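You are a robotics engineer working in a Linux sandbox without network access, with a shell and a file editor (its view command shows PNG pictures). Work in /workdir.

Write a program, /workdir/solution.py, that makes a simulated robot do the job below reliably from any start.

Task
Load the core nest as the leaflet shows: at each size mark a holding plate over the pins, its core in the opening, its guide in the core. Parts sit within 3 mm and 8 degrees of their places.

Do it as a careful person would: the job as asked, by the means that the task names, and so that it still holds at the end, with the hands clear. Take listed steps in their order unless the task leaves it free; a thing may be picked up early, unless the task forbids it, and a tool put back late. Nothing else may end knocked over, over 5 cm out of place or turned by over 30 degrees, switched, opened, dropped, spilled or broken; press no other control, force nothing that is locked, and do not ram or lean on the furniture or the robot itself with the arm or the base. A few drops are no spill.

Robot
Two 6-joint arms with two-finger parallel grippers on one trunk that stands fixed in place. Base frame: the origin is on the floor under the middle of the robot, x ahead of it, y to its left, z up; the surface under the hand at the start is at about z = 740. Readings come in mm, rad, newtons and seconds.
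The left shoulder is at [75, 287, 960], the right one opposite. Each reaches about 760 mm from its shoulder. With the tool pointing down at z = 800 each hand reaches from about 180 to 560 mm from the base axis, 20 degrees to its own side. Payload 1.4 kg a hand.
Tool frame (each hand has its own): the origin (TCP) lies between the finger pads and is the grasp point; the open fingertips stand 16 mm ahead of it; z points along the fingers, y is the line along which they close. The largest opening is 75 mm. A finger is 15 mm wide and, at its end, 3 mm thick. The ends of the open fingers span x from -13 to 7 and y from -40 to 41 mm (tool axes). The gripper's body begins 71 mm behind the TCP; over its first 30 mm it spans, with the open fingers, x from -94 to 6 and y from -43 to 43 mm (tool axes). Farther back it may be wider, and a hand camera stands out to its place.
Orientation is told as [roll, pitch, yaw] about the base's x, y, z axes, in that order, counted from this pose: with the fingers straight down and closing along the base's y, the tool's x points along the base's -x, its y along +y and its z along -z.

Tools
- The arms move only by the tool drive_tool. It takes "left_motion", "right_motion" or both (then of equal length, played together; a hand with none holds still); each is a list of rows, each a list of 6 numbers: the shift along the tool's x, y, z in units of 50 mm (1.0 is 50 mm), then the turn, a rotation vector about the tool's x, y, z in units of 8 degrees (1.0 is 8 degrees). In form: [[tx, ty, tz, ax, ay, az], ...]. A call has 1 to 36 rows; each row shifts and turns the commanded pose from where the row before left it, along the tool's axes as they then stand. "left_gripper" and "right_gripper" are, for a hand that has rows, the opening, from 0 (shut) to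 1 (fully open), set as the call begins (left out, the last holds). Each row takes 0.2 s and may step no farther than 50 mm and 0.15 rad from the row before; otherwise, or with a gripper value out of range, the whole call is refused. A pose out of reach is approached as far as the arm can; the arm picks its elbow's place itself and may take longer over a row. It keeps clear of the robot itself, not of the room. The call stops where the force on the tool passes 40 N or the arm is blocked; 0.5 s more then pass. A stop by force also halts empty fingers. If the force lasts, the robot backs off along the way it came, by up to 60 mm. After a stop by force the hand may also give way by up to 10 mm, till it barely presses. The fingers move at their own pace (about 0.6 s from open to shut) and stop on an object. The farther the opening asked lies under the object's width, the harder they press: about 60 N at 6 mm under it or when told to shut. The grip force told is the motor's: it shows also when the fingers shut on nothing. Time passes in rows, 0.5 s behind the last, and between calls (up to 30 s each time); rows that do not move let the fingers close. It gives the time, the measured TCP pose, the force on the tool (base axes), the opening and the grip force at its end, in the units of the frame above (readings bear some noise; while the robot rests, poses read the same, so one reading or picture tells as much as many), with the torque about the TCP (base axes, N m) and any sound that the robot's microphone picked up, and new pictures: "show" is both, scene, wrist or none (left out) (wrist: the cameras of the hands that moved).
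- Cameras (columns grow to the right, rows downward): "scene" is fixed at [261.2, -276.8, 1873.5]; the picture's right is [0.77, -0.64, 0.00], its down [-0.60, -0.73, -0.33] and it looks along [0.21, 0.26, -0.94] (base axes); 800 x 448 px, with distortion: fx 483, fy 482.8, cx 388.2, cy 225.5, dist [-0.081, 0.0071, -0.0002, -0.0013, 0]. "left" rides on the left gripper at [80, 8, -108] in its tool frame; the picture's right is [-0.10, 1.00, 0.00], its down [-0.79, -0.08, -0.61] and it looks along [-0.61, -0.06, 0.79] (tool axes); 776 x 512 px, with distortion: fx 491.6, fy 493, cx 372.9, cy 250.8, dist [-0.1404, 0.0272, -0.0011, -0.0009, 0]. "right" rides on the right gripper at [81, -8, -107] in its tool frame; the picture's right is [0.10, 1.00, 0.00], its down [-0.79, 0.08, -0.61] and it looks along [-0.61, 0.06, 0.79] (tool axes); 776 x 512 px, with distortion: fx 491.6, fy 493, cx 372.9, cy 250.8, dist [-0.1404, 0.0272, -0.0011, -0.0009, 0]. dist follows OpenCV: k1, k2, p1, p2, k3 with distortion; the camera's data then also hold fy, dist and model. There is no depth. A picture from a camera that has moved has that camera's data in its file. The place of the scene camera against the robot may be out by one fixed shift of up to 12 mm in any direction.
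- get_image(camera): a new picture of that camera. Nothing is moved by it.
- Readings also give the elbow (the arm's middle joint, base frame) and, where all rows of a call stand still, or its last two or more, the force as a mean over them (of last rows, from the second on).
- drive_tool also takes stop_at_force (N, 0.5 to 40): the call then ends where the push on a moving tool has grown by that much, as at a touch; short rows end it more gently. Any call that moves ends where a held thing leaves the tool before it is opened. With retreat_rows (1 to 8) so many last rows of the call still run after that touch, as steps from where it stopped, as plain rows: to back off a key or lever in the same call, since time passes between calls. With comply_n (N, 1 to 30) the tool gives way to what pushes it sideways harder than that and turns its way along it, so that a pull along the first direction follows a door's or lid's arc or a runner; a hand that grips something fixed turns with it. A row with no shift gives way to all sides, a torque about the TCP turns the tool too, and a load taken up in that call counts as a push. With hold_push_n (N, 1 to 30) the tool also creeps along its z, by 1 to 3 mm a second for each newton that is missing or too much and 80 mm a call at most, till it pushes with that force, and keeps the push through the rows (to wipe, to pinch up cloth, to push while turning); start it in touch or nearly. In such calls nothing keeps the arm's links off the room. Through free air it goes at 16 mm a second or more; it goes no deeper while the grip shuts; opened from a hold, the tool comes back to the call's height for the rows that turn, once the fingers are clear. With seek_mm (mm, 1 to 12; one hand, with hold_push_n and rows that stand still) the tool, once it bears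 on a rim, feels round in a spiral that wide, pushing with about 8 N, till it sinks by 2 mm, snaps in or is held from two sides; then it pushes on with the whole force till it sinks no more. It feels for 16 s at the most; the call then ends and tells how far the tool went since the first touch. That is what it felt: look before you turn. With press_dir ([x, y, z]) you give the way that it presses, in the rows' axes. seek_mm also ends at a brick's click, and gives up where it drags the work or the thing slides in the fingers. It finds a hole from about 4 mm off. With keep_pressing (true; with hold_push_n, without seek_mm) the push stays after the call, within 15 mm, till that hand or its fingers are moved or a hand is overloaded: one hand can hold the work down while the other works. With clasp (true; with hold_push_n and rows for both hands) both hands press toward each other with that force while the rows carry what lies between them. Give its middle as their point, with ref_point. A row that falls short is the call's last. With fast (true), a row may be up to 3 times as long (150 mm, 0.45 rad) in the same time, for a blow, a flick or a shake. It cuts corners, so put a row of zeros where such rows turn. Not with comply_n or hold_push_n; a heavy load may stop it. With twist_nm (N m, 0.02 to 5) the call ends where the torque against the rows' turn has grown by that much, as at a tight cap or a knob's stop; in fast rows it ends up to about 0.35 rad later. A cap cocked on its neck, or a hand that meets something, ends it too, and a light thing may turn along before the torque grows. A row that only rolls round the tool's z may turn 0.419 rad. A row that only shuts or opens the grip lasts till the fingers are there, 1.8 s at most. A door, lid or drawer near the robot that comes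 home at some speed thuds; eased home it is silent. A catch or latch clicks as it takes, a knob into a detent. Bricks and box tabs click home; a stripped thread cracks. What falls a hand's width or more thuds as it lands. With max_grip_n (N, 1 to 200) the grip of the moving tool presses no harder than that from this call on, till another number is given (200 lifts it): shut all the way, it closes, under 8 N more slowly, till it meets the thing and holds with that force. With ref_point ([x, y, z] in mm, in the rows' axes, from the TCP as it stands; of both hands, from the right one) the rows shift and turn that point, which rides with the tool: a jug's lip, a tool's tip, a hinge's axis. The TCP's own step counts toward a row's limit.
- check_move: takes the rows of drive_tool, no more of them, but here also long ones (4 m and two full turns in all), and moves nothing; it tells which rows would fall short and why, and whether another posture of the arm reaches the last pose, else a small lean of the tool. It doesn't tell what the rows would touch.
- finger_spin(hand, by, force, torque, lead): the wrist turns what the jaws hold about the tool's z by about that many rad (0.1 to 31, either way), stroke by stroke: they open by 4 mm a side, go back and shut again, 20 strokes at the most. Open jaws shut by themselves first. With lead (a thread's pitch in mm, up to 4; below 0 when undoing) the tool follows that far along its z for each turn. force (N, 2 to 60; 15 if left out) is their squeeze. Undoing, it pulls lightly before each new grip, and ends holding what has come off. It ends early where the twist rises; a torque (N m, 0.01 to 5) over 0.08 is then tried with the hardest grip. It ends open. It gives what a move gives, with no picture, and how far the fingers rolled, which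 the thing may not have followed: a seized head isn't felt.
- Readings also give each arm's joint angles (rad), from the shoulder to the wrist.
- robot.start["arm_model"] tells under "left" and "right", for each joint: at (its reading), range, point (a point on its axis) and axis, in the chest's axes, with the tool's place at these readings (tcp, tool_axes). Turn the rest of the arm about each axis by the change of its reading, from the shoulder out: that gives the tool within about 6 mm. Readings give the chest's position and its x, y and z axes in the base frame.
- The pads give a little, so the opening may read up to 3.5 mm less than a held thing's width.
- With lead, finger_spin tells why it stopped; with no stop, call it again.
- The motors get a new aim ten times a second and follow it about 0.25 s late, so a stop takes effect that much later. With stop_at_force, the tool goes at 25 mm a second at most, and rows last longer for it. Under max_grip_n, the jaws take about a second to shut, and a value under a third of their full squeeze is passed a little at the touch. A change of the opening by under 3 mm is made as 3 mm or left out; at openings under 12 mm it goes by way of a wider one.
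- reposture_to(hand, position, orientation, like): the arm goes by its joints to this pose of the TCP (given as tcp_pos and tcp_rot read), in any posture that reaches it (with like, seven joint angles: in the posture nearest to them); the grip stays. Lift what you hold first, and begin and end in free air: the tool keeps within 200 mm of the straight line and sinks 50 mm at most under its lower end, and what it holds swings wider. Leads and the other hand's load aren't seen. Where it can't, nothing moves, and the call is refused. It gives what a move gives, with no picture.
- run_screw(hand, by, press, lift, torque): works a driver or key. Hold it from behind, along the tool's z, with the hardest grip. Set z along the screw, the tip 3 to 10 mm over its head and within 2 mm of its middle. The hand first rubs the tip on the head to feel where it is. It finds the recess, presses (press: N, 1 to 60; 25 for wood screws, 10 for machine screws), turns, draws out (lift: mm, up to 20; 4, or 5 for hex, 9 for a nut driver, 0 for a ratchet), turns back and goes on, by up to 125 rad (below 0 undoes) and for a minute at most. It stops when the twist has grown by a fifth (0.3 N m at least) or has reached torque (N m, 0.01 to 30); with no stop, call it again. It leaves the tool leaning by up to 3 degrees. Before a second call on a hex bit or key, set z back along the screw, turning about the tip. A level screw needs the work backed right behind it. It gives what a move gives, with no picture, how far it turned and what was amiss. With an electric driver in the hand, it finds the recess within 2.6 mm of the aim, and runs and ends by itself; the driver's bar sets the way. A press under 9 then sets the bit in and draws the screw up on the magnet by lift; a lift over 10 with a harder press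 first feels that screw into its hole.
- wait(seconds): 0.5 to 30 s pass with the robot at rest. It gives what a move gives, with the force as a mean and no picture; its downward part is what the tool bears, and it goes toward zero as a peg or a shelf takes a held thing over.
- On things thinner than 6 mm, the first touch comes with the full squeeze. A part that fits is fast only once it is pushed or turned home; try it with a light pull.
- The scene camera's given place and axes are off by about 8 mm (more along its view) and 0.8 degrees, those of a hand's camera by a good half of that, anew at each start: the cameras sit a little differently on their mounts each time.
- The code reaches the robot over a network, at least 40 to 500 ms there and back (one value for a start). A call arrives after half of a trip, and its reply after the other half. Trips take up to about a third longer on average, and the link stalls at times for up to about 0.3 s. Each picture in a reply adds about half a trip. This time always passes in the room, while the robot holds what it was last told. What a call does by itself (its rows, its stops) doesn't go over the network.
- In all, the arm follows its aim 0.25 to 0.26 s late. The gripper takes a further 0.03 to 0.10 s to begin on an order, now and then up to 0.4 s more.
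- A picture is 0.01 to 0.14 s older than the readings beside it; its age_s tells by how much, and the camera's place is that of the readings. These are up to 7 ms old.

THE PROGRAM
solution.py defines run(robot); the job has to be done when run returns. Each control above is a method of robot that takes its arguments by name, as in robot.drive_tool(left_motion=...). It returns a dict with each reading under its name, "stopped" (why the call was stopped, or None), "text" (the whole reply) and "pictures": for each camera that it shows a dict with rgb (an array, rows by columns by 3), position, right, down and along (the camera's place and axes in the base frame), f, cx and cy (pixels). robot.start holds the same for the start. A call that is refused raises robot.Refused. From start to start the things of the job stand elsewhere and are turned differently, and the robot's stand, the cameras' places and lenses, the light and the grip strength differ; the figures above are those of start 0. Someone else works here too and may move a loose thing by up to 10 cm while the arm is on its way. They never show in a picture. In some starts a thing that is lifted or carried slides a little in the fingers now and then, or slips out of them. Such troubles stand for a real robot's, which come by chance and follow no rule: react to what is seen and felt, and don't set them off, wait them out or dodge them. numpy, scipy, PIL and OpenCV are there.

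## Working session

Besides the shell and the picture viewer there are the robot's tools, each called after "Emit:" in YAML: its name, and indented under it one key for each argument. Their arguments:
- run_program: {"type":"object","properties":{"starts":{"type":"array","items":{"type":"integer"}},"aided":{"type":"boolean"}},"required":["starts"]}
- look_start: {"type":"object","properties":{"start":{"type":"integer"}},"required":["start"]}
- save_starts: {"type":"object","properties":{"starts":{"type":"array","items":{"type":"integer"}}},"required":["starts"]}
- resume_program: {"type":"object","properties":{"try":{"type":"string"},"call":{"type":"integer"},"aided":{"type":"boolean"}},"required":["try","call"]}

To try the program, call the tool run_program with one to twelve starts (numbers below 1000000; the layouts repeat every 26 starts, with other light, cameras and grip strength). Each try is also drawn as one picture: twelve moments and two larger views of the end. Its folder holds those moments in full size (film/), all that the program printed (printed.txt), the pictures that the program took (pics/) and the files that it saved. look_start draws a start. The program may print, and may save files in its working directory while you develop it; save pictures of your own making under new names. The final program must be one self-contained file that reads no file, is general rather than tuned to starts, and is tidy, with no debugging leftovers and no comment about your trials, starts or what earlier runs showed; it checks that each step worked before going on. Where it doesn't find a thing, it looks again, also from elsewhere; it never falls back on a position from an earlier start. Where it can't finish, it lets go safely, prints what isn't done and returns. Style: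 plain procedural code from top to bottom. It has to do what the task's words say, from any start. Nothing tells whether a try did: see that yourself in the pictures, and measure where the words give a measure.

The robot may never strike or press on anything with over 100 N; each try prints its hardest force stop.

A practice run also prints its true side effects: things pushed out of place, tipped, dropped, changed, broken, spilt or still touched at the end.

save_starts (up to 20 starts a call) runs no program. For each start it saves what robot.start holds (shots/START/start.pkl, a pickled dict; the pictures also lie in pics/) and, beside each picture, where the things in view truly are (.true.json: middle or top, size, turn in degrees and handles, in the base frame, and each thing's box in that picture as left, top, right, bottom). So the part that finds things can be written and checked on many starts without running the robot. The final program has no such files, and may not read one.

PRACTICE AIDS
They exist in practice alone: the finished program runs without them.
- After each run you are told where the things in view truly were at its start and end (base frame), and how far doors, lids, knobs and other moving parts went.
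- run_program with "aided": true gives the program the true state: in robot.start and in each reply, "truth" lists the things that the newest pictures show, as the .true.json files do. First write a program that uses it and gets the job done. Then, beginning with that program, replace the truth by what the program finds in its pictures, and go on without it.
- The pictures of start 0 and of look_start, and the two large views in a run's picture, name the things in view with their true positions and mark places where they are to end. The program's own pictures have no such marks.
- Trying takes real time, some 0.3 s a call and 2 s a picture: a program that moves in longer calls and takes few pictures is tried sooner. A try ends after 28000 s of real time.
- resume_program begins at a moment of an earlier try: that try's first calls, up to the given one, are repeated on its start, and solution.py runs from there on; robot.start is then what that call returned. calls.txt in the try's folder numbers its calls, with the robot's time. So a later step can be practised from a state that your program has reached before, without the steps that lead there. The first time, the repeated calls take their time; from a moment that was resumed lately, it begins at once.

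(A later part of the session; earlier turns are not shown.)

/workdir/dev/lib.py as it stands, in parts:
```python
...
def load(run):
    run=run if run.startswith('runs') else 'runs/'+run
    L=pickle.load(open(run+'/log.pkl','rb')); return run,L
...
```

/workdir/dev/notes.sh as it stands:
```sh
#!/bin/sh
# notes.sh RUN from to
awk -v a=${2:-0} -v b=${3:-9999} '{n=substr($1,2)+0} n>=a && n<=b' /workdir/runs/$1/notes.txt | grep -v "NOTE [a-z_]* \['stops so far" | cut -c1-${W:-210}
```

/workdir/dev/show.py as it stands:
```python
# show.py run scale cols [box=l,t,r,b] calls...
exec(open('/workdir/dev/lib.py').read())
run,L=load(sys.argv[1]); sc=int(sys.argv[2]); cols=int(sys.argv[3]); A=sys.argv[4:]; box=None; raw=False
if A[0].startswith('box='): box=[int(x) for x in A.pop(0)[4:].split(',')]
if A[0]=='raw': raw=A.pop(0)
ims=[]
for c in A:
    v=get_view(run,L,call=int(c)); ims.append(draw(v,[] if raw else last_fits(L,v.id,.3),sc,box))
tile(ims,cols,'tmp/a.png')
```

View /workdir/runs/015_start1/film.png

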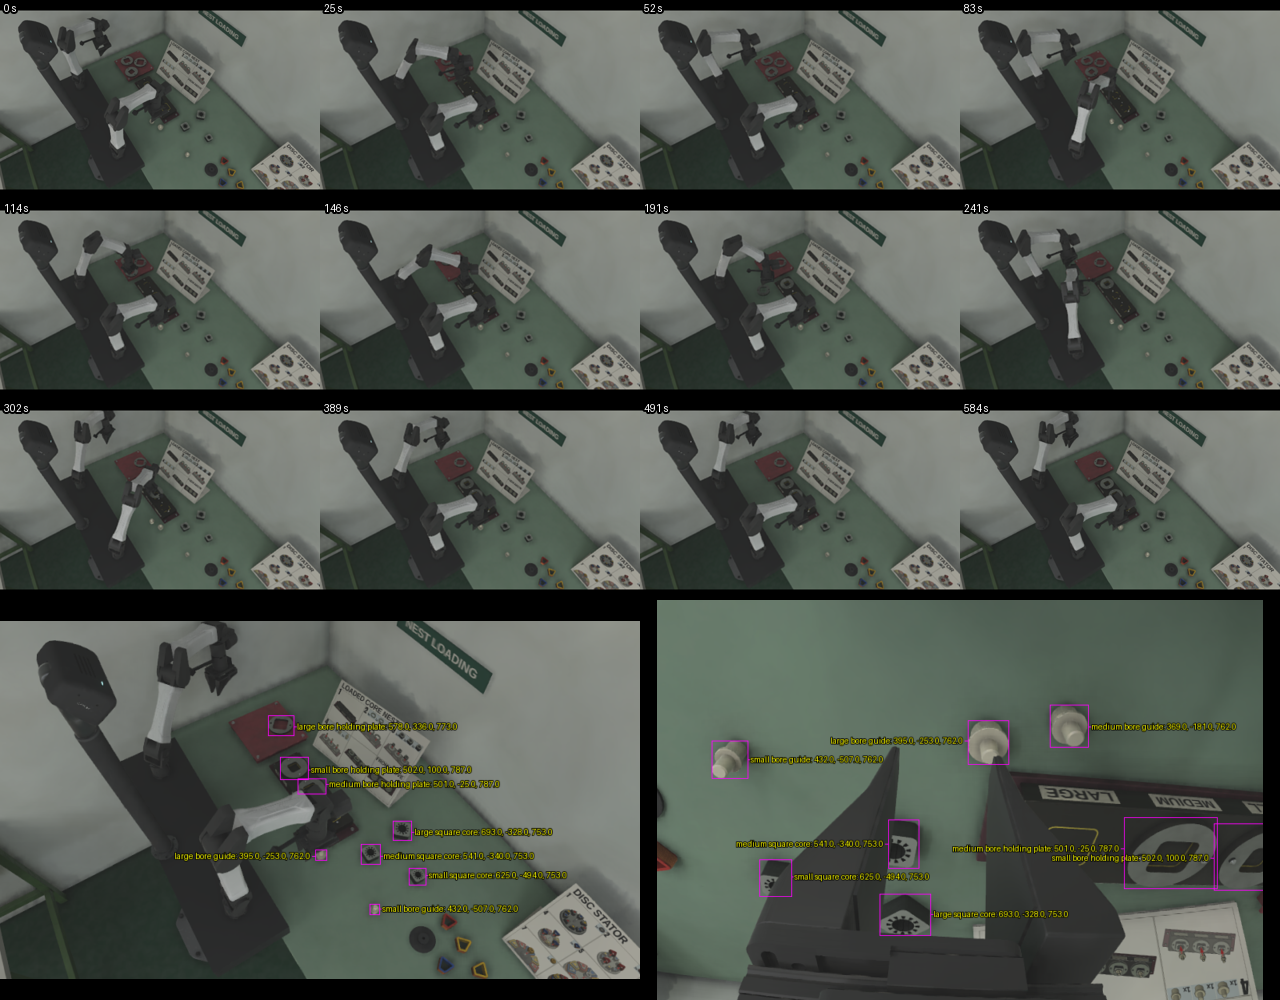

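```bash
cd /workdir; cat dev/calls.py; cat dev/lib.py; python3 dev/calls.py 015_start1 84 133 | cut -c1-230
```

```text
exec(open('/workdir/dev/lib.py').read())
run,L=load(sys.argv[1]); a,b=int(sys.argv[2]),int(sys.argv[3])
for l in L:
    if l[0]=='call' and a<=l[1]<=b:
        kw,r=l[3],l[4]; h='left' if any(k.startswith('left') for k in kw) or kw.get('hand',kw.get('camera'))=='left' else 'right'
        if h+'_tcp_pos' not in r: print(l[1],l[2]); continue
        rows=np.array(kw.get(h+'_motion',[[0]*6]))
        print(l[1],l[2][:5],h[0],'%.1f'%r['time'],len(rows),rows.sum(0)*[50,50,50,8,8,8],'g',None if h+'_gripper' not in kw else round(kw[h+'_gripper']*75,1),'->',np.array(r[h+'_tcp_pos']),np.degrees(r[h+'_tcp_rot']),'q',[round(x,2) for x in np.array(r[h+'_joint angles'])[JOINTS].tolist()],'w',r[h+'_width'],'F',r[h+'_wrist_force'],[x for x in r['text'].split('\n') if not x.startswith(('left','right','chest','time'))])
import pickle,glob,sys,time,json,os
exec(''.join(open(f).read() for f in sorted(glob.glob('/workdir/src/*.py'))))
np.set_printoptions(precision=1, suppress=True, linewidth=200)
def load(run):
    run=run if run.startswith('runs') else 'runs/'+run
    L=pickle.load(open(run+'/log.pkl','rb')); return run,L
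def get_view(run,L,vid=None,call=None):
    for l in L:
        if l[0]=='view' and (l[1]==vid or l[2]==call): rec=l
    _,i,c,hand,pic,tool,mount,op=rec
    pic=dict(pic); shots=[l[1] for l in L if l[0]=='call' and (l[2]=='get_image' or l[3].get('show'))]
    files=[f for f in sorted(glob.glob(run+'/pics/*.png'),key=lambda f:int(os.path.basename(f).split('_')[0])) if '/000_' not in f]
    pic['rgb']=cv2.imread(files[shots.index(c)] if c else f'{run}/pics/000_{hand}.png')[...,::-1].copy()
    v=make_view(pic,tool,mount,op); v.id=i; v.call=c; v.hand=hand; return v
def draw(view,fits,scale=2,box=None,gain=None):
    im=view.picture['rgb'][...,::-1].astype(np.float32); im=np.clip(im*(gain or 170/np.percentile(im,85)),0,255).astype(np.uint8)
    im=cv2.resize(im,None,fx=scale,fy=scale,interpolation=cv2.INTER_CUBIC)
    for name,T,things,foot in fits:
        e=visible_edges(view,name,T,things,foot)
        if not len(e): continue
        px,n,off,found=measure_edges(view,T,e,3)
        for p,o,f in zip(px,off,found):
            col=(0,255,0) if f and abs(o)<.7 else (0,200,255) if f else (0,0,255)
            cv2.circle(im,tuple(np.round((p+.5)*scale*16-8).astype(int)),int(16*1.2),col,-1,cv2.LINE_AA,4)
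    if box: im=im[box[1]*scale:box[3]*scale,box[0]*scale:box[2]*scale]
    im=im.copy(); cv2.putText(im,'call %d'%view.call,(5,15),0,0.5,(0,255,255),1)
    return im
def last_fits(L,vid,minq=0):
    F={}
    for l in L:
        if l[0]=='fit' and l[1]==vid and l[8]>=minq: F[l[2]]=(l[2],l[7],l[4],l[6].get('with_foot',l[5][1] if len(l[5])>1 else True))
    return list(F.values())
def tile(ims,cols,out):
    h=max(i.shape[0] for i in ims); w=max(i.shape[1] for i in ims)
    ims=[cv2.copyMakeBorder(i,0,h-i.shape[0],0,w-i.shape[1],0) for i in ims]
    while len(ims)%cols: ims.append(np.zeros_like(ims[0]))
    cv2.imwrite(out,np.vstack([np.hstack(ims[k:k+cols]) for k in range(0,len(ims),cols)]))
84 get_image
85 drive l 196.2 14 [ 102.5   65.6 -153.4    1.3   -2.   -31. ] g None -> [276.  297.3 960.3] [-0.2  2.7  2.3] q [0.0, 0.0, 1.91, 1.27, 1.57, 0.04] w 35.9 F [1.9, -0.4, 0.2] []
86 drive r 204.7 36 [-418.7   88.3  157.7   -6.4   -1.7 -134.5] g 40.6 -> [344.3 105.  839.7] [ -1.9  -4.4 135.4] q [1.02, 0.99, 0.92, 1.19, 1.5, -1.34] w 40.0 F [-2.7, -3.7, 0.6] []
87 drive r 206.4 8 [-60.5 -10.4  45.8  -1.2  -0.6 -15.8] g 40.6 -> [307.  152.2 814.8] [ -2.6  -4.7 150.2] q [1.13, 1.09, 0.81, 1.19, 1.49, -1.49] w 40.0 F [1.5, 1.7, -0.6] []
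88 get_image
89 drive r 209.6 9 [ 1.9 -6.5 16.9  0.6  0.1 -0.4] g None -> [311.4 160.3 802.4] [ -3.6  -4.7 150.6] q [1.13, 1.13, 0.78, 1.16, 1.49, -1.49] w 40.0 F [-1.8, -0.6, 1.3] []
90 drive r 211.6 6 [ 0.6  3.   2.3 -0.6  0.1  0. ] g None -> [309.7 157.3 797.9] [ -2.9  -4.6 150.8] q [1.13, 1.14, 0.79, 1.16, 1.49, -1.5] w 40.0 F [-0.4, -1.7, 1.0] []
91 drive r 213.9 6 [ 0.2  0.1 -0.  -0.   0.1  0. ] g None -> [309.7 155.5 794.3] [ -2.4  -4.6 150.9] q [1.13, 1.14, 0.8, 1.15, 1.49, -1.5] w 40.0 F [-4.5, -6.4, 0.0] []
92 drive r 215.7 5 [-4.   2.9 10.1 -0.8  0.1 -0.9] g None -> [306.5 157.6 789.2] [ -2.3  -4.4 151.3] q [1.14, 1.15, 0.8, 1.15, 1.5, -1.5] w 40.0 F [1.0, 0.0, 1.1] []
93 drive r 217.3 4 [-1.4  0.1  1.1 -0.1 -0.2 -0.5] g None -> [304.7 158.1 784.6] [ -2.1  -4.3 151.9] q [1.14, 1.16, 0.81, 1.14, 1.5, -1.51] w 40.0 F [1.9, 2.9, 0.3] []
94 get_image
95 drive r 219.7 4 [-0.1 -0.1  3.9  0.2 -0.2 -0. ] g None -> [304.6 157.4 781.7] [ -2.1  -4.7 152. ] q [1.14, 1.16, 0.82, 1.13, 1.49, -1.51] w 40.0 F [0.9, 1.4, 0.3] []
96 drive r 221.3 4 [ 0.9  1.5  0.8 -0.1  0.7  1.2] g None -> [304.3 157.  781.8] [ -1.8  -4.4 151.2] q [1.14, 1.16, 0.81, 1.13, 1.5, -1.5] w 40.0 F [-1.3, -4.2, 0.7] []
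97 drive r 223.4 6 [ -3.7  -8.3 -18.9   2.2  -0.7  -0.9] g None -> [304.7 161.6 789.9] [ -3.3  -4.5 151.6] q [1.14, 1.14, 0.82, 1.12, 1.5, -1.5] w 40.0 F [2.2, 3.3, -0.3] []
98 drive r 225.3 5 [ 9.4  5.3 12.5 -1.5  0.   0.5] g None -> [308.4 156.4 786.2] [ -2.7  -4.5 151.2] q [1.13, 1.14, 0.83, 1.12, 1.5, -1.5] w 40.0 F [-1.0, -1.4, 0.7] []
99 drive r 226.9 4 [-3.7  3.   7.7 -0.9 -0.1 -0.6] g None -> [305.9 156.  780.5] [ -2.   -4.5 151.7] q [1.14, 1.16, 0.83, 1.12, 1.49, -1.51] w 40.0 F [-1.7, -1.3, 0.6] []
100 drive r 228.9 6 [ 1.9 -3.5  1.3  0.9 -0.1  0.2] g None -> [307.3 159.9 780.2] [ -2.8  -4.8 151.9] q [1.14, 1.16, 0.82, 1.11, 1.49, -1.51] w 40.0 F [-1.1, -1.7, -0.2] []
101 drive r 230.9 6 [ 2.   0.9 -0.6  0.   0.7  1.3] g None -> [308.9 157.6 777.6] [ -2.7  -4.5 151.1] q [1.13, 1.16, 0.83, 1.1, 1.5, -1.5] w 40.0 F [0.1, 0.6, 1.3] []
102 drive r 232.8 5 [-4.5  3.9 11.5 -0.9 -0.5 -0.9] g None -> [305.5 157.2 768.9] [ -2.   -4.6 151.4] q [1.14, 1.18, 0.83, 1.09, 1.49, -1.5] w 40.0 F [-0.1, -1.1, 1.0] []
103 drive r 234.8 6 [ -2.4  -9.2 -20.6   2.4   0.4  -0.7] g None -> [306.  159.7 776.5] [ -2.9  -4.5 151.7] q [1.14, 1.16, 0.84, 1.09, 1.5, -1.5] w 40.0 F [1.3, 0.1, -0.9] []
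104 drive r 236.7 5 [ 0.3  5.8 13.2 -1.6  0.  -0.1] g None -> [304.6 157.6 773.5] [ -2.5  -4.4 151.8] q [1.14, 1.16, 0.85, 1.09, 1.5, -1.5] w 40.0 F [0.8, -0.5, 0.2] []
105 drive r 238.3 3 [0. 0. 0. 0. 0. 0.] g 0.0 -> [306.4 161.1 776.6] [ -3.5  -4.2 152.1] q [1.14, 1.15, 0.85, 1.07, 1.5, -1.51] w 0.0 F [0.0, 0.4, 1.6] []
106 drive r 239.9 3 [0. 0. 0. 0. 0. 0.] g 36.6 -> [306.1 161.1 776.4] [ -3.4  -4.2 152. ] q [1.14, 1.15, 0.85, 1.07, 1.5, -1.51] w 37.0 F [0.2, -2.0, 1.2] []
107 drive r 241.3 13 [ -6.  -12.  -74.7   2.4  -0.1  -0.2] g None -> [306.8 163.8 789.7] [ -4.   -4.3 152.1] q [1.14, 1.14, 0.82, 1.11, 1.5, -1.51] w 37.0 F [3.8, 6.6, -1.4] []
108 repos r 242.4 1 [0 0 0 0 0 0] g None -> [306.8 162.8 785.7] [ -3.8  -4.2 152.1] q [1.14, 1.14, 0.83, 1.09, 1.5, -1.51] w 37.0 F [2.2, 4.4, 0.4] []
109 drive r 243.7 36 [ 426.5   -1.7 -201.     4.4    4.7  123.1] g None -> [306.9 162.5 792.2] [ -3.6  -4.2 152. ] q [1.14, 1.14, 0.81, 1.12, 1.5, -1.51] w 37.0 F [0.0, -1.7, -1.6] []
110 drive r 244.9 10 [ 65.  -33.8  -8.5   1.2   0.3  27.7] g None -> [309.6 163.2 794.6] [ -4.   -4.4 151. ] q [1.14, 1.14, 0.8, 1.12, 1.5, -1.49] w 37.0 F [-3.5, -6.1, -0.7] []
111 drive l 246.3 12 [  -6.7 -102.9   42.6   -1.7    1.1   24.8] g 0.0 -> [275.3 296.9 960.5] [-0.2  2.7  2.6] q [0.0, -0.0, 1.92, 1.28, 1.57, 0.04] w 0.0 F [0.9, -0.4, -0.7] []
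112 get_image
113 drive l 252.4 20 [-174.5  116.7  -12.1    1.6   -0.1  -31.5] g 0.0 -> [390.8 497.1 964.8] [-0.2  2.3 33.6] q [-0.54, 0.7, 0.95, 1.54, 1.57, 0.04] w 0.0 F [-3.2, -2.6, -2.0] []
114 get_image
115 drive l 254.6 23 [  22.3 -103.8    3.3    0.4    0.    15.6] g 0.0 -> [390.9 497.2 964.9] [-0.2  2.3 33.6] q [-0.55, 0.7, 0.95, 1.54, 1.57, 0.04] w 0.0 F [-3.3, -2.3, -0.7] []
116 get_image
117 drive l 256.9 21 [ -0.1 173.    2.    4.2  -9.3 -27.1] g 0.0 -> [387.7 499.8 965.5] [-0.4  2.4 34.5] q [-0.56, 0.69, 0.95, 1.54, 1.56, 0.04] w 0.0 F [1.7, -8.6, -1.0] ['the left forearm leant on something, up to 16 N']
118 get_image
119 drive l 259.1 19 [ -32.1 -106.4   18.6    3.4   -7.8   13.3] g 0.0 -> [387.5 500.  965.7] [-0.3  2.4 34.5] q [-0.56, 0.69, 0.96, 1.53, 1.56, 0.04] w 0.0 F [5.1, -6.1, -0.2] ['the left forearm leant on something, up to 15 N']
120 get_image
121 drive l 261.4 22 [188.5  30.3 -29.2  -3.7  16.    4. ] g 0.0 -> [385.6 500.2 965.3] [-0.4  2.3 34.5] q [-0.56, 0.68, 0.98, 1.52, 1.56, 0.04] w 0.0 F [9.2, -6.9, 1.0] ['the left forearm leant on something, up to 20 N']
122 get_image
123 drive l 263.7 31 [ -20.9 -213.    -2.6    0.2    0.2   34.5] g 0.0 -> [384.9 500.1 965.9] [-0.3  2.4 34.6] q [-0.56, 0.68, 0.97, 1.53, 1.56, 0.04] w 0.0 F [8.5, -6.3, 0.4] ['the left forearm leant on something, up to 21 N']
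124 get_image
125 drive l 265.8 31 [ 97.  238.2 -34.8   1.8   0.1 -32.5] g None -> [383.6 499.9 966.6] [-0.3  2.7 35. ] q [-0.56, 0.68, 0.97, 1.53, 1.56, 0.05] w 0.0 F [4.4, -12.9, -2.0] ['the left forearm leant on something, up to 23 N']
126 drive r 267.9 36 [-471.4   78.1  184.9   -4.5   -5.1 -143.5] g 0.0 -> [262.4 153.3 787.5] [ -4.3  -3.3 169. ] q [1.22, 0.95, 1.2, 0.93, 1.5, -1.73] w 0.0 F [1.9, 3.3, -0.6] ['the left forearm leant on something, up to 23 N']
127 drive r 268.9 36 [ 413.7  -25.7 -151.8    4.8    3.9  119.5] g 0.0 -> [259.1 154.8 786.9] [ -4.5  -3.2 169.8] q [1.22, 0.95, 1.21, 0.92, 1.5, -1.74] w 0.0 F [1.2, 2.5, -0.3] ['the left forearm leant on something, up to 21 N']
128 drive r 271.7 10 [ 63.2 -37.5  -3.7   1.4   0.4  27.4] g 0.0 -> [330.  171.8 800.1] [ -5.2  -5.1 143.6] q [1.11, 1.28, 0.49, 1.26, 1.5, -1.39] w 0.0 F [0.2, -0.2, 0.6] ['the left forearm leant on something, up to 21 N']
129 get_image
130 drive r 275.4 36 [-509.8  129.8  168.8   -5.6   -5.  -143.4] g 40.6 -> [269.3 162.8 789.9] [ -4.2  -3.8 162.6] q [1.21, 1.02, 1.06, 0.99, 1.5, -1.62] w 40.0 F [0.8, 1.1, -0.1] ['the left forearm leant on something, up to 22 N'
131 drive r 278.5 11 [ -3.4  -5.5 -52.6   0.8   0.   -0.1] g None -> [268.7 162.1 831.3] [ -3.7  -3.8 162.6] q [1.21, 0.98, 0.96, 1.14, 1.5, -1.62] w 40.0 F [-0.6, -0.5, -0.6] ['stops so far: 1']
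132 repos r 279.5 1 [0 0 0 0 0 0] g None -> [268.5 162.3 831. ] [ -3.7  -3.8 162.6] q [1.21, 0.98, 0.97, 1.13, 1.5, -1.62] w 40.0 F [0.2, 0.6, 0.5] ['stops so far: 1']
133 drive r 284.9 22 [53.9 -5.6 23.  -0.1 -8.2 11.9] g 40.6 -> [307.3 156.7 810.4] [ -2.7 -12.7 151.4] q [1.09, 1.11, 0.78, 1.2, 1.35, -1.54] w 40.0 F [-0.5, -0.3, 1.2] ['stops so far: 1']
```

```bash
cd /workdir; dev/notes.sh 015_start8 255 385
```

```text
[257 503s] PLAN ('guide', 0) ('left', 0, True)
[270 532s] PICK FAILED 36.1
[274 546s] spotted ('guide', 0) [ 335.  -123.9  742. ] yaw -0.0 tilt 0.1 q 0.88/80
[274 546s] PLAN ('guide', 0) ('left', 0, True)
[286 574s] PICK FAILED 36.1
[290 588s] spotted ('guide', 0) [ 335.6 -123.7  740.6] yaw 0.0 tilt 0.1 q 0.80/80
[290 588s] PLAN ('guide', 0) ('left', 0, True)
[301 613s]   picked 14.5 [-0.2  0.9  1.1] [ 1.1 -0.6  0. ] q 0.77/64
[303 618s]   off [ 0.4  1.8 42.2] [ 0.9  0.9 -0. ] q 0.73/64 q 0.88/96 base [-1.8  1.3  1.5] F [0.3, -1.0, -0.6]
[305 620s]   off [ 1.1 -0.4 33. ] [-0.2  0.1 -0. ] q 0.72/64 q 0.91/89 base [-1.5  0.7  1.4] F [-0.2, -0.3, -1.1]
[308 626s]   steps 3 [-0.2 -0.6 -2.5] [ 0.6 -0.2  5.6]
[309 626s] HELD SHIFTED [-1.8 -0.5 -8.9] [  2.1 -11.7   0.3] q 0.54/48
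[309 626s]   off [-0.7 -1.2  9.4] [-8.7  7.9 -0. ] q 0.54/48 q 0.80/65 base [-1.7  0.4  0.5] F [2.8, -0.9, 4.9]
[310 644s] NOTE drive_tool ['the left tool went since the first touch: [0.1, 0.3, -0.1]']
[311 644s]   off [-0.8 -0.8  8.5] [-7.8  7.6  0. ] q 0.57/47 q 0.93/55 base [-1.   2.3 -0.5] F [1.4, -2.5, 10.7]
[313 646s]   off [-0.8 -0.7 11.2] [-7.8  7.5  0. ] q 0.61/46 q 0.91/55 base [-1.3  2.7  0.8] F [-5.6, 1.0, -0.4]
[319 657s] HELD SHIFTED [-2.4 -1.3  3.6] [1.8 0.5 0.4] q 0.61/56
[319 657s]   off [-2.7 -0.9  5.6] [-0.5  3.4  0. ] q 0.61/56 q 0.71/73 base [-1.5  0.4  2.6] F [-5.0, 0.2, 1.2]
[328 678s]   steps 9 [ -2.6  -0.3 -17.2] [-3.2 -0.6  9.5]
[329 678s] HELD SHIFTED [-0.1  0.6 -4.2] [-1.  -4.1 -0.2] q 0.65/46
[329 678s]   off [-1.5 -1.   9.6] [-2.2 -0.1 -0. ] q 0.65/46 q 0.61/74 base [-3.2  0.4  0.8] F [-4.7, -1.9, 15.7]
[330 695s] NOTE drive_tool ['the left tool went since the first touch: [0.3, 0.4, -0.1]']
[331 695s]   off [-1.6 -0.6 10.4] [-1.9  0.2 -0. ] q 0.64/45 q 0.58/73 base [-3.2  0.4  0.8] F [-1.8, -2.6, 10.4]
[333 698s]   off [-1.5 -1.1 13.3] [-2.9  0.5 -0. ] q 0.66/50 q 0.55/73 base [-3.2  0.4  0.8] F [-0.8, -0.5, -0.3]
[339 708s]   off [-1.8 -1.4 12.7] [-0.3  0.3 -0. ] q 0.71/51 q 0.45/84 base [-3.2  0.4  0.8] F [-5.2, 0.3, 0.9]
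[348 725s]   steps 9 [ -1.6  -0.7 -10.1] [-2.  -1.3 15.9]
[349 725s]   off [-1.3 -0.6  9.2] [ 0.2 -0.8 -0. ] q 0.69/51 q 0.64/66 base [-3.6 -0.1  1.7] F [-8.1, -0.5, 16.3]
[350 742s] NOTE drive_tool ['the left tool went since the first touch: [0.4, 0.5, -0.1]']
[351 742s] HELD NOT SEEN q 0.63/43
[351 742s]   off [-1.2  0.1 10.2] [-0.2 -0.2 -0. ] q 0.63/43 q 0.58/74 base [-3.6 -0.1  1.7] F [-6.7, -0.6, 8.3]
[359 760s] NOT SEEN ('guide', 0) 10 q 0.20/76
[361 765s] spotted ('guide', 0) [335.7 206.9 743. ] yaw -0.0 tilt 0.3 q 0.90/81
[361 765s] PLAN ('guide', 0) ('left', 0, True)
[370 778s]   picked 14.5 [0.8 0.3 0.7] [ 0.1 -0.5  0.3] q 0.83/65
[372 786s] HELD SHIFTED [-1.3 -0.1  3.6] [-0.3  2.5 -0. ] q 0.74/65
[372 786s]   off [-1.  -0.6 40.3] [ 2.2 -1.2  0. ] q 0.74/65 q 0.05/94 base [0. 0. 0.] F [-3.9, 2.1, -0.6]
[376 791s]   off [-2.6  1.  30.5] [ 0.  -0.2 -0. ] q 0.68/66 q 0.05/83 base [0. 0. 0.] F [3.3, -1.1, -0.1]
[381 801s]   steps 5 [ 0.8 -0.5  1.5] [ 0.1  0.7 -0.1]
[382 801s] HELD NOT SEEN q 0.80/41
[382 801s]   off [ 0.3  0.6 -6.1] [-0.  -0.2 -0. ] q 0.80/41 q 0.10/60 base [0. 0. 0.] F [0.0, 0.1, 0.5]
```

```bash
cd /workdir; dev/notes.sh 015_start9 90 200; echo; dev/notes.sh 015_start18 120 215
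```

```text
[92 184s] SEATED ('plate', 1) [-0.3 -0.6  1.3] tilt 0.3 q 0.87/146 q 0.86/99
[92 184s] PLAN ('plate', 2) ('left', 0, False)
[102 203s]   picked 22.1 [-0.2  0.5  0.1] [-0.2  0.2 -0. ] q 0.72/135
[109 220s] PLAN ('plate', 2) ('right', 4, True)
[122 245s]   picked 22.1 [-2.2  0.1  0.7] [0.3 0.3 0. ] q 0.83/123
[125 255s] HELD NOT SEEN q 0.56/123
[125 255s]   off [ 1.2  0.3 38.5] [ 0.  -0.   0.1] q 0.56/123 q 0.89/38 base [-1.3 -1.2 -1.1] F [4.4, 1.9, -4.2]
[127 257s] HELD NOT SEEN q 0.61/123
[127 257s]   off [ 1.3 -0.3 26.5] [-0.1 -0.4 -0.4] q 0.61/123 q 0.97/37 base [-2.1 -0.7 -1.8] F [-0.3, 0.3, -2.5]
[136 274s]   steps 9 [2.2 1.2 0.3] [ 4.2  1.  21.4]
[137 274s] HELD NOT SEEN q 0.64/123
[137 274s]   off [ 4.4  1.3 17.1] [ 0.4 -1.  -0.1] q 0.64/123 q 0.92/36 base [-2.  -0.9 -2.9] F [0.3, -0.9, 9.1]
[138 291s] NOTE drive_tool ['the right tool went since the first touch: [-0.3, -0.1, -2.9]']
[139 291s] HELD NOT SEEN q 0.65/121
[139 291s]   off [ 5.   3.  17.1] [ 4.3 -4.7  1.1] q 0.65/121 q 0.89/37 base [-1.6 -3.1 -4.2] F [-0.9, 1.2, 5.8]
[141 294s] HELD NOT SEEN q 0.60/121
[141 294s]   off [-3.8 -9.5 19.1] [ 1.4 -2.1  0.6] q 0.60/121 q 0.93/30 base [-1.  -1.6 -1.3] F [-1.7, 0.1, -5.7]
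[147 304s] HELD NOT SEEN q 0.62/120
[147 304s]   off [ -3.1 -15.8   6.9] [-2.4  1.7 -0.9] q 0.62/120 q 0.82/39 base [-2.9  1.4 -0.4] F [1.1, -0.7, -4.3]
[156 324s]   steps 9 [ -2.2 -13.2 -11.7] [ -0.7 -12.9   5.9]
[157 324s]   off [ -0.3 -15.1   2.1] [-0.2  0.  -2.5] q 0.72/123 q 0.89/37 base [-3.8  1.6 -2.7] F [-0.1, -2.0, 9.8]
[162 331s] NOT SEATED ('plate', 2) [ 0.8 -1.4 -1.6] tilt 0.3 q 0.16/105 q 0.51/47
[196 413s] SURVEY MISSED [('plate', 2)]
[196 413s] PLAN ('core', 0) ('right', 20, False)

[134 272s]   picked 22.1 [-0.5 -0.1  0.8] [-0.5 -0.7  0.1] q 0.73/124
[136 278s]   off [ 1.6  4.9 36. ] [-0.2 -0.1  0.4] q 0.73/124 q 0.77/52 base [ 1.3 -2.7  2.5] F [0.2, -0.4, -3.4]
[140 284s]   off [ 1.7  1.  25.7] [-0.1 -0.  -0.2] q 0.76/124 q 0.81/48 base [-0.4 -2.   1.7] F [-5.4, -2.9, -3.5]
[147 297s]   steps 7 [ 0.6  0.9 -0.9] [ 4.6  1.1 18.7]
[148 297s]   off [ 4.4  1.2 15.9] [-0.  -1.9  0.1] q 0.77/124 q 0.85/41 base [ 0.2 -2.2  0.1] F [2.5, 1.4, 5.7]
[149 314s] NOTE drive_tool ['the right tool went since the first touch: [1.1, 0.8, -3.5]']
[150 314s]   off [ 7.6  2.9 15.2] [-0.3 -8.1 -0. ] q 0.74/123 q 0.82/40 base [-4.9  0.1  0.4] F [-2.7, -3.3, 4.6]
[152 317s]   off [-3.7  5.2 24.5] [ 0.5 -5.2  0. ] q 0.80/124 q 0.91/58 base [-1.6 -0.8  1.6] F [-3.8, -1.7, -3.8]
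[156 323s]   off [-3.4 -1.4 26.5] [-0.5  1.   0. ] q 0.77/124 q 0.81/62 base [ 0.5 -3.2  2.1] F [1.1, 0.6, -3.7]
[165 339s]   steps 9 [-2.8 -1.3 -3.1] [-3.4 -1.1 17.2]
[166 339s]   off [-3.5 -2.3 15.7] [ 0.2 -0.3  0.1] q 0.79/123 q 0.81/57 base [ 0.6 -2.  -1.4] F [0.4, 3.4, 10.9]
[167 356s] NOTE drive_tool ['the right tool went since the first touch: [0.3, 1.0, -0.2]']
[168 356s]   off [-3.3 -2.2 15.7] [ 0.2 -0.4 -1.1] q 0.79/122 q 0.78/55 base [ 0.3 -0.6 -0.4] F [-0.1, 0.1, 5.9]
[170 359s]   off [-3.2  4.1 25.9] [ 2.1 -0.  -0.9] q 0.76/123 q 0.80/59 base [-0.  -1.9  1.8] F [-4.8, -2.5, -4.1]
[176 369s]   off [-0.1  3.5 20.2] [ 1.  -0.1 -0. ] q 0.78/123 q 0.80/51 base [ 0.7 -2.2  2.5] F [-3.9, -2.3, -5.1]
[185 386s]   steps 9 [ 3.9  3.  -4.3] [ 2.8  1.8 16. ]
[186 386s]   off [ 3.6  2.  15.9] [ 0.1 -2.   0.3] q 0.76/123 q 0.88/42 base [ 0.3 -2.1 -1.6] F [-5.1, -0.8, 8.1]
[187 403s] NOTE drive_tool ['the right tool went since the first touch: [0.6, 0.5, 0.0]']
[188 403s]   off [ 4.1  1.9 15.9] [ 0.1 -1.9 -0.4] q 0.77/122 q 0.88/41 base [ 0.5  0.4 -0.4] F [-2.6, 0.2, 7.4]
[194 416s] NOTE drive_tool ['stopped in row 5 (right hand): the held thing left the tool; the commanded pose is now the measured one']
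```

```bash
cd /workdir; cat > tmp/ins.py <<'E'
import re,glob,sys
for f in sorted(sum([glob.glob('/workdir/runs/%s_start*/notes.txt'%a) for a in sys.argv[1:]],[])):
    name=None; first=True; out=[]
    for l in open(f):
        m=re.search(r"PLAN \('(\w+)', (\d)\) \('(\w+)', (\d+)",l)
        if m: name=m.group(1)[0]+m.group(2)+m.group(3)[0]+m.group(4); first=True
        m=re.search(r"\[(\d+) .*steps (\d+) \[(.*?)\] \[(.*?)\]",l)
        if m and first:
            a=[float(x) for x in m.group(3).split()]; b=[float(x) for x in m.group(4).split()]
            if b[2]>9: out.append('BLOCK %s@%s n%s %s %s'%(name,m.group(1),m.group(2),a,b))
            else: out.append('%s:%s'%(name,m.group(2)))
            first=False
    print(f.split('/')[-2],' '.join(o for o in out if o[0]!='B'))
    for o in out:
        if o[0]=='B': print('     ',o)
E
python3 tmp/ins.py 015
```

```text
015_start1 p0l0:3
      BLOCK p1r12@148 n3 [-0.2, -1.1, -0.4] [2.3, 2.2, 19.2]
015_start10 p0l0:7 p1l0:3 p2r0:3 c0l0:9 c0l0:3 c1l0:3 c2r16:3 g0l0:3 g1l0:7 g2r0:3
      BLOCK c2r16@331 n9 [1.8, 1.5, -0.0] [2.9, 2.2, 13.5]
015_start11 p0l12:3 c0r20:3 g0r20:5
015_start13 p0l0:9 p1l16:7 p2r0:3 c0l0:3 c1r28:3 c2r0:3 g0l0:3 g1r28:3 g2r0:3
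015_start15 p2r0:3 c1r0:3 c2r0:3 g0r20:7 g1r0:3 g2r0:3
      BLOCK p0l12@72 n9 [1.9, -1.9, 1.2] [5.2, -3.7, 20.7]
      BLOCK p1r0@142 n9 [1.8, 0.7, -0.1] [4.5, 0.9, 19.9]
      BLOCK c0r20@244 n3 [-1.0, 0.2, -2.6] [0.4, -1.2, 9.6]
015_start18 p0l0:7 p1l24:3 c0l16:3 c1l28:9 g0l16:3 g1r32:5
      BLOCK p2r0@147 n7 [0.6, 0.9, -0.9] [4.6, 1.1, 18.7]
      BLOCK c1r32@294 n9 [1.4, 1.0, -0.9] [2.6, 2.3, 14.7]
      BLOCK c1l28@342 n5 [0.8, -0.6, 0.1] [5.4, -2.7, 13.6]
015_start23 p0l0:3 p1l16:3 p2r0:3 c0l0:3 c1l0:3 g0l0:7 g1l0:3 g2r0:3
      BLOCK c2r0@302 n7 [0.9, 0.7, 1.2] [0.1, 0.6, 10.6]
015_start25 c2r0:3 g0l0:7 g2r0:3
      BLOCK p0l0@66 n9 [0.9, -0.1, 1.0] [3.5, -1.6, 19.5]
      BLOCK p1l16@106 n5 [-0.4, -0.2, 0.4] [1.2, -2.1, 18.5]
      BLOCK p2r0@227 n3 [0.9, 0.4, -0.5] [2.8, -0.1, 19.2]
      BLOCK c0l0@275 n9 [2.0, -0.8, 0.6] [3.4, -2.0, 14.8]
015_start38 p1l8:3 p2l0:9 c0l0:3 c1l0:3 g0l0:3 g0l0:3 g1l0:5 g2l0:3
      BLOCK p0l0@60 n3 [0.6, -0.5, 0.4] [3.6, -1.5, 15.8]
      BLOCK p2l0@143 n9 [1.4, -2.1, -1.5] [2.1, -1.2, 19.7]
      BLOCK p2l0@202 n3 [1.0, -0.2, -0.2] [2.7, -1.1, 20.8]
      BLOCK c2l0@405 n7 [0.6, -0.2, 1.2] [-0.1, -1.5, 9.1]
015_start6 p0l4:9 p2r0:9 c0l12:5 g0l0:9 g1r0:3 g1r0:9 g2r0:3
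      BLOCK p1r0@136 n9 [0.9, 0.8, 0.3] [3.5, 1.7, 19.5]
      BLOCK c1r0@270 n9 [2.1, 1.5, 2.1] [4.0, 2.4, 13.4]
      BLOCK c2r0@356 n7 [0.3, -0.3, -0.6] [0.4, 0.8, 12.6]
      BLOCK g1r0@495 n3 [-1.1, 0.9, -1.8] [0.1, -0.6, 23.0]
015_start8 p0l0:3 p1l20:3 p2r0:3 c0l0:3 c1r16:3 c2r0:3 g0l0:3 g0l0:5 g1r16:9 g2r0:7
015_start9 p0l0:3 p1l16:7 c0l0:3 c1r16:3 g0l0:3 g1r20:3
      BLOCK p2r4@136 n9 [2.2, 1.2, 0.3] [4.2, 1.0, 21.4]
      BLOCK c0l0@237 n9 [3.1, -2.3, 0.5] [4.2, -2.8, 14.0]
      BLOCK c0l0@304 n3 [-0.1, -0.6, -1.2] [2.3, -1.1, 13.4]
```

```bash
cd /workdir; python3 dev/show.py 015_start9 2 2 box=190,150,580,420 123 125 137 157
```

```text
Traceback (most recent call last):
  File "/workdir/dev/show.py", line 8, in <module>
    v=get_view(run,L,call=int(c)); ims.append(draw(v,[] if raw else last_fits(L,v.id,.3),sc,box))
  File "<string>", line 10, in get_view
UnboundLocalError: cannot access local variable 'rec' where it is not associated with a value
```

```bash
cd /workdir; cat dev/lag.py; cat tmp/steps.py; cat > tmp/st2.py <<'E'
exec(open('/workdir/dev/lib.py').read())
run,L=load(sys.argv[1]); a,b=int(sys.argv[2]),int(sys.argv[3])
for l in L:
    if l[0]=='drive' and a<=l[1]<=b:
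        _,c,h,q0,path,q,cmd,sg,held,err=l
        f=lambda v:' '.join('%5.1f'%x for x in v*1e3)
        print(c,h[0],len(path),'want',f(path[-1]-q0),'| err',f(q-path[-1]),'| lag',f(cmd-sg-q),'|',err)
E
python3 tmp/st2.py 015_start9 126 137; python3 tmp/st2.py 015_start9 226 238;  python3 tmp/st2.py 015_start18 137 148;python3 tmp/st2.py 015_start15 61 73
```

```text
# lag.py run from to : commanded minus measured joints (mrad)
exec(open('/workdir/dev/lib.py').read())
def lags(runname):
    run,L=load(runname); st=int(run.split('start')[1])
    rb=SimpleNamespace(start=pickle.load(open(f'shots/{st}/start.pkl','rb')))
    A={h:make_arm(rb,h) for h in HANDS}; C={h:forward(A[h],A[h].joints) for h in HANDS}; out=[]
    for l in L:
        if l[0]!='call': continue
        kw,r=l[3],l[4]; h='left' if any(k.startswith('left') for k in kw) or kw.get('hand',kw.get('camera'))=='left' else 'right'
        if h+'_tcp_pos' not in r or l[2]=='get_image': continue
        a=A[h]; q0=a.joints; c0=inverse(a,C[h]); prev=C[h]
        if l[2]=='reposture_to': C[h]=pose(Rotation.from_euler('xyz',kw['orientation']).as_matrix()@DOWN,kw['position'])
        for row in kw.get(h+'_motion',[]):
            prev=C[h]; C[h]=C[h]@twist(np.roll(row,3)*ROW_UNITS)
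        take_readings(a,r); c=inverse(a,C[h])
        out.append(SimpleNamespace(call=l[1],hand=h,kind=l[2],q=a.joints,c=c,dq=a.joints-q0,dc=c-c0,last=c-inverse(a,prev),w=a.opening,F=r[h+'_wrist_force'],M=r[h+'_torque'],stopped=r['stopped'],arm=a,g=r[h+'_grip_force'],kw=kw))
        if r['stopped'] or kw.get('hold_push_n'): C[h]=read_pose(r,h)
    return out
if __name__=='__main__':
    np.set_printoptions(precision=0,formatter={'float':lambda x:'%5.0f'%x})
    for o in lags(sys.argv[1]):
        if int(sys.argv[2])<=o.call<=int(sys.argv[3]): print('%3d'%o.call,o.kind[:3],o.hand[0],'dc',o.dc*1e3,'dq',o.dq*1e3,'lag',(o.c-o.q)*1e3,'w %.0f'%o.w,'el %.2f'%o.q[2])
exec(open('/workdir/dev/lib.py').read())
np.set_printoptions(precision=0,formatter={'float':lambda x:'%4.0f'%x})
run,L=load(sys.argv[1]); a,b=int(sys.argv[2]),int(sys.argv[3])
for l in L:
    if l[0]=='drive' and a<=l[1]<=b:
        _,c,h,q0,path,q,cmd,sg,held,err=l
        print(c,h[0],len(path),'want',(path[-1]-q0)*1e3,'err',(q-path[-1])*1e3,'lag',(cmd-sg-q)*1e3,'sag',sg*1e3,'xyz',err)
126 r 1 want   0.4  12.8  27.6 -40.1   0.4   1.8 | err   1.3   4.3  -2.1  -1.5   1.5   7.0 | lag  -1.6   9.2   7.1  -3.4   2.2   0.6 | [ 0.7  0.4 -1.3]
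128 r 1 want  -0.9   6.7   2.8  -4.4  -3.6  -7.5 | err  -1.0  -0.0   8.0  -9.8  -1.7   1.9 | lag  -0.6  13.5  -1.0   5.0  -2.7  -6.2 | [-0.3 -0.2 -1.8]
129 r 1 want   1.0   8.3  -0.4  -6.1   1.7  -1.9 | err   0.6  -2.9   3.8  -9.7   0.3  -3.8 | lag  -1.2  16.5  -4.7   5.5   4.3  -2.5 | [1.1 0.6 0.3]
130 r 1 want  -0.6  -5.4 -11.4  25.5  -0.3   3.8 | err  -0.5   1.3   9.5 -13.3   2.7   2.3 | lag  -0.7 -14.8 -14.5  19.1   1.3   2.0 | [ 0.  -0.7 -2.7]
131 r 1 want   0.5   7.0  -1.9  -2.5  -2.7  -2.3 | err  -0.1  -1.0  -3.7  -5.7   0.9   1.4 | lag  -0.6  14.7 -10.6   1.7  -5.5  -5.9 | [2.8 0.6 1.3]
132 r 1 want   0.1  -7.2  -3.9  21.5  -0.9  -1.4 | err  -1.6   2.6  -0.1  -8.5  -4.7  -5.9 | lag   1.0 -16.0 -10.4  14.1  -0.4   0.0 | [ 1.5  0.6 -0.8]
133 r 1 want   1.6   5.7   7.7  -7.3   4.7   5.9 | err   0.8  -3.1   7.5 -13.7  -1.6  -1.6 | lag   1.4  16.6  -2.4   9.6   6.3   5.9 | [ 0.8  0.9 -0.4]
134 r 1 want  -0.8  -5.2 -15.1  29.5   1.6   1.6 | err   2.7   2.3   9.9  -5.4   1.9   7.9 | lag  -1.2 -16.0 -15.1  14.4   4.0  -1.9 | [-2.3  0.1 -3.3]
135 r 1 want  -2.7   5.9  -2.3 -10.5  -1.9  -7.9 | err   0.9   4.7  -9.4   1.1  -1.1   3.7 | lag  -3.1   8.9  -5.6  -5.6  -3.4  -8.0 | [2.2 1.2 0.3]
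136 r 2 want  -0.9  38.4  40.4 -75.1   1.1  -3.7 | err  -1.1 -38.2 -26.9  47.5  -2.2   0.2 | lag  -2.1  51.9  32.5 -50.8  -1.0  -4.7 | [ 4.2  1.  21.4]
227 l 1 want  -4.0 -11.4  73.7 -62.5 -13.9 -13.0 | err   1.1   1.6   3.0  -3.6  -0.8  -1.5 | lag  -3.3 -15.1   9.7  -1.8  -3.6  -2.8 | [-0.3 -0.5 -1.5]
229 l 1 want  -2.3   0.2   6.7  -9.9   1.5   4.0 | err   0.1   1.9  -0.6  -2.9   1.2   0.9 | lag  -3.4 -17.0  10.3  -2.0   3.3   3.4 | [ 0.6 -0.2 -0.8]
230 l 1 want  -0.1   2.0  13.1 -13.6  -1.2  -0.9 | err  -2.8   1.9  -8.4   2.9  -6.8   0.4 | lag  -0.6  11.7  18.8  -7.7   2.7   3.0 | [ 1.2 -0.5  0.9]
231 l 1 want   2.8  -5.8  -4.1  13.6   6.8  -0.4 | err  -0.5   1.2   0.4  -4.3  -4.9   3.5 | lag   2.7 -14.7  -5.3   9.5   9.6  -0.6 | [ 0.2 -0.9 -0.9]
232 l 1 want   0.5   2.8  12.1 -12.1   4.9  -3.5 | err   1.1   5.1 -14.9   4.7   3.0  -1.0 | lag   1.6   8.5  20.0  -9.4   6.5  -3.3 | [ 2.  -1.2  1.3]
233 l 1 want  -1.1  -9.1   2.4  11.7  -3.0   1.0 | err  -0.4  -0.3  20.5  -7.1  -1.2  -0.2 | lag  -1.8 -13.3  -0.7  11.2  -3.3  -3.2 | [-3.4  1.9 -4.7]
234 l 1 want   0.4   4.3  -8.0  -9.4   1.2   0.2 | err  -1.1   6.6 -17.0   3.5  -0.6  -1.9 | lag  -0.8   7.0  12.1  -8.0   5.1  -1.2 | [ 2.8 -1.1  0.9]
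235 l 1 want   1.1 -10.6   4.5  13.0   0.6   1.9 | err  -0.7   1.5  15.4  -2.0  -2.3  -2.5 | lag   2.9 -15.2  -3.4   6.0   7.5   6.7 | [-3.3  1.9 -4.3]
236 l 1 want   0.7   2.4  -2.9 -14.5   2.3   2.5 | err   1.8   7.1 -16.0  -2.1   3.2   5.0 | lag   1.1   6.5  11.1  -2.2   4.2   1.8 | [ 3.1 -2.3  0.5]
237 l 2 want  -1.8  11.6  56.9 -57.4  -3.2  -5.0 | err   3.3 -15.5 -27.3  20.9   7.9   2.8 | lag  -2.2  29.1  32.6 -24.5 -12.7  -6.9 | [ 4.2 -2.8 14. ]
137 r 1 want  -8.7 -18.8  71.0 -52.6  -3.8  -1.6 | err  -1.5  14.9  -0.8  -7.8   1.8  -3.5 | lag  -4.4 -28.4  20.7  -0.1  -6.4  -0.9 | [ 0.6 -0.9 -6.7]
138 r 1 want   1.5 -14.9   0.8   7.8  -1.8   3.5 | err   3.0  -1.1  16.9  -3.6   1.5  -3.1 | lag  -0.8 -27.4   3.0   7.5  -8.0   7.1 | [-3.3 -0.4 -3.3]
139 r 1 want  -3.0   1.1 -16.9   3.6  -1.5   3.1 | err   2.4  11.3 -13.7   4.4  -0.8   2.6 | lag  -4.6   2.2   8.6   2.8  -7.2   4.5 | [ 0.3  1.6 -2. ]
141 r 1 want  -0.8 -13.5  36.5 -23.5  -1.0  -5.0 | err   0.3  20.0 -31.0   8.6   0.3   3.5 | lag  -4.9 -33.4  39.6 -13.5  -7.5  -7.8 | [ 2.9  1.6 -1.9]
142 r 1 want  -0.3 -16.3  43.8 -25.1  -0.3  -3.5 | err  -0.5   0.9  -0.9  -8.9  -0.7  -2.2 | lag  -4.4 -29.3  21.0  -3.6  -6.8  -5.4 | [ 2.2  0.8 -0.5]
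143 r 1 want   0.5  -4.7 -11.9  25.5   0.7   2.2 | err  -1.5  -9.9 -22.4   8.0  -1.8   3.3 | lag  -2.9 -18.3  17.7  -0.8  -4.8   1.6 | [4.7 1.9 9.8]
144 r 2 want   1.5  13.6  35.2 -24.6   1.8  -3.3 | err   0.8   5.7  -5.3  -6.1  -1.2   1.1 | lag  -3.7   7.9  10.4   1.6  -3.4  -5.3 | [ 1.6  1.4 -1.6]
145 r 1 want  -0.8  -9.4  -7.5  22.6   1.2  -1.1 | err  -2.7   8.0 -23.5  12.4  -1.0  -2.4 | lag  -1.0 -21.4  18.5  -7.1   5.6  -2.9 | [ 2.4 -0.1  1.9]
146 r 1 want   2.7  -4.3  36.3 -28.9   1.0   2.4 | err   1.0   3.9  -4.1  -1.4  -0.5   0.3 | lag   1.2 -25.2  22.7  -5.5   6.1   4.0 | [ 0.6  0.9 -0.9]
147 r 2 want  -1.0  19.9  54.6 -72.8   0.5  -0.3 | err   5.5 -17.9 -38.6  37.9  22.7   6.1 | lag  -4.3  31.6  43.9 -41.3 -18.1  -1.7 | [ 4.6  1.1 18.7]
62 l 1 want   4.1  13.7  28.4 -37.0   2.4   2.8 | err  -0.7  10.5 -10.8  -3.7  -0.5  -1.8 | lag   2.9   8.9  15.9  -0.7   5.1   6.2 | [ 2.2 -1.3 -2.2]
64 l 1 want  -5.6  -3.3   8.2   9.7 -13.3  -8.2 | err   0.1   2.4   1.0  -3.2  -1.1  -3.2 | lag  -2.3 -15.9  14.9   8.3  -3.3  -1.1 | [ 0.1 -0.3 -1.4]
65 l 1 want  -0.1   2.1  10.6 -12.8   1.1   3.2 | err   0.7   0.9   3.0 -11.6   1.3   0.7 | lag  -3.0  12.8  12.1   7.6   3.1   3.8 | [ 1.4 -1.2 -1.1]
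66 l 1 want  -0.7  -5.4 -14.5  27.6  -1.3  -0.7 | err  -0.6   1.7   0.5  -8.8  -2.0   1.4 | lag  -2.4 -15.1  -5.4  17.2  -2.3   2.6 | [ 1.3 -1.1 -0.9]
67 l 1 want   0.6   2.8  11.1  -7.2   2.0  -1.4 | err   1.4   3.4 -11.5  -6.4   3.9   1.8 | lag  -3.8  10.4  16.8   3.3   0.3  -5.7 | [ 3.3 -2.7  1.4]
68 l 1 want  -1.4  -7.9  -0.0  22.5  -3.9  -1.8 | err   0.0   1.9  15.5 -14.9   2.3  -2.9 | lag  -3.8 -15.4   1.2  19.7  -7.0  -2.8 | [-0.5  0.9 -4.7]
69 l 1 want  -0.0   2.6  -4.0  -1.1  -2.3   2.9 | err  -0.8   6.6 -13.7  -7.1   0.0   3.6 | lag  -3.0   7.2   9.0   3.9  -7.0   1.1 | [ 3.8 -2.5  0.4]
70 l 1 want   0.8 -11.1   2.2  23.2  -0.0  -3.6 | err  -0.5   2.6   8.5 -10.6  -0.0  -2.0 | lag  -2.5 -16.1   0.4  15.6  -7.0  -2.3 | [ 0.1  0.3 -3.4]
71 l 1 want   0.5   1.9   3.0  -5.4   0.0   2.0 | err   0.5   2.1  -8.6  -2.1  -0.8  -1.0 | lag  -3.1  11.6  13.8  -1.7  -6.1   5.6 | [ 1.9 -1.9  1.2]
72 l 2 want  -0.5  24.6  54.7 -70.8   0.8   1.0 | err  -0.6 -29.9 -25.7  24.1  -0.3   0.7 | lag  -2.5  43.8  31.4 -25.0  -5.7   5.8 | [ 5.2 -3.7 20.7]
```

```bash
cd /workdir; grep -h "stopped" runs/015_start{9,15,18}/notes.txt | cut -c1-200; W=150 dev/notes.sh 015_start10 205 245;  W=150 dev/notes.sh 015_start10 385 440 | grep -v " off "; echo; W=150 dev/notes.sh 015_start11 66 136 | grep -v " off "
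```

```text
[347 739s] NOTE drive_tool ['stops so far: 1, the hardest at 40 N', 'stopped in row 1 (left hand): the force on the tool passed its limit at 40 N (the readings are from after the stop); the commanded 
[94 219s] NOTE drive_tool ['the left tool went since the first touch: [3.7, -1.2, -14.3]', 'stops so far: 1, the hardest at 40 N', 'stopped in row 3 (left hand): the force on the tool passed its limit
[194 416s] NOTE drive_tool ['stopped in row 5 (right hand): the held thing left the tool; the commanded pose is now the measured one']
[315 665s] NOTE drive_tool ['stops so far: 1, the hardest at 40 N', 'stopped in row 1 (right hand): the force on the tool passed its limit at 40 N (the readings are from after the stop); the commanded
[211 501s]   steps 9 [-153.9 -110.7  -29.9] [-154.4 -112.8  -30.5]
[212 501s]   off [-156.7 -113.6  -36.2] [-0.9  3.3 31.9] q 0.79/117 q 0.00/0 base [0. 0. 0.] F [2.4, -2.2, -1.9]
[217 510s] NOT SEATED ('core', 0) [0. 0. 0.] tilt 0.0 q 0.00/0 q 0.00/0
[222 522s] spotted ('core', 0) [ 291.7 -103.2  741. ] yaw 34.6 tilt 0.4 q 1.00/144
[222 522s] PLAN ('core', 0) ('left', 0, True)
[236 548s] HELD SHIFTED [-2.8  0.3 -0.4] [-0.3 -0.7  0.1] q 0.83/115
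[236 548s]   picked 41.8 [1.7 0.3 1.5] [ 0.2 -1.8 -0.2] q 0.83/115
[238 554s]   off [ 3.6 -0.7 32.7] [ 0.1 -0.5  0.2] q 0.86/115 q 0.84/85 base [-2.5  1.7  1.2] F [2.5, -0.8, -2.9]
[240 556s]   off [ 0.  -0.2 21. ] [ 0.3 -0.1 -0.2] q 0.85/115 q 0.81/81 base [-2.6  1.4  0.5] F [-0.1, -0.5, -0.6]
[243 561s]   steps 3 [-0.3 -0.2 -1.1] [ 0.4 -0.   5.6]
[244 561s]   off [ 0.3 -0.4  0.2] [ 0.1 -0.1 -0.2] q 0.91/98 q 0.82/103 base [-2.5  1.9 -0.1] F [-0.5, 0.2, 1.9]
[391 857s]   picked 58.0 [ 2.9 -0.1  3. ] [ 0.1 -0.3  0. ] q 0.98/120
[398 868s]   steps 3 [ 0.1  0.4 -4.1] [-0.2  0.6  5.4]
[404 874s] SEATED ('core', 2) [ 0.2 -0.1  0.3] tilt 0.1 q 0.99/116 q 0.68/96
[404 874s] PLAN ('guide', 0) ('right', 0, False)
[413 890s]   picked 14.8 [ 1.8 -0.7  1.1] [-0.7  0.3 -0.2] q 0.75/64
[420 905s] PLAN ('guide', 0) ('left', 0, True)
[430 923s] HELD SHIFTED [ 0.2  0.3 -2.8] [ 0.2 -0.4 -0. ] q 0.68/65
[430 923s]   picked 14.4 [-0.   0.3  2.5] [-0.3  0.1 -0.1] q 0.68/65
[437 936s]   steps 3 [-1.   0.1 -0.1] [0.2 0.1 5.5]
[438 936s] HELD NOT SEEN q 0.55/40

[66 126s] SEATED ('plate', 0) [-2.9 -0.   2.9] tilt 0.9 q 0.91/128 q 0.68/118
[66 126s] PLAN ('plate', 1) ('left', 0, False)
[76 148s]   picked 25.8 [-0.7  0.1  0.2] [ 0.2 -0.9 -0.3] q 0.90/119
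[77 153s] NOTE drive_tool ['stopped in row 24 (left hand): the held thing left the tool; the commanded pose is now the measured one']
[114 230s] SURVEY MISSED [('plate', 1)]
[114 230s] PLAN ('plate', 2) ('left', 0, False)
[125 253s]   picked 21.8 [-0.9 -0.   0.5] [0.  0.4 0.2] q 0.94/126
[132 269s] PLAN ('plate', 2) ('right', 0, True)
[135 282s] NOT SEEN ('plate', 2) 14 q 0.24/127
[135 282s] PICK FAILED 37.1
```

```bash
cd /workdir; python3 dev/show.py 015_start9 2 2 box=190,150,580,420 122 125 137 157
```

```text
(no output)
```

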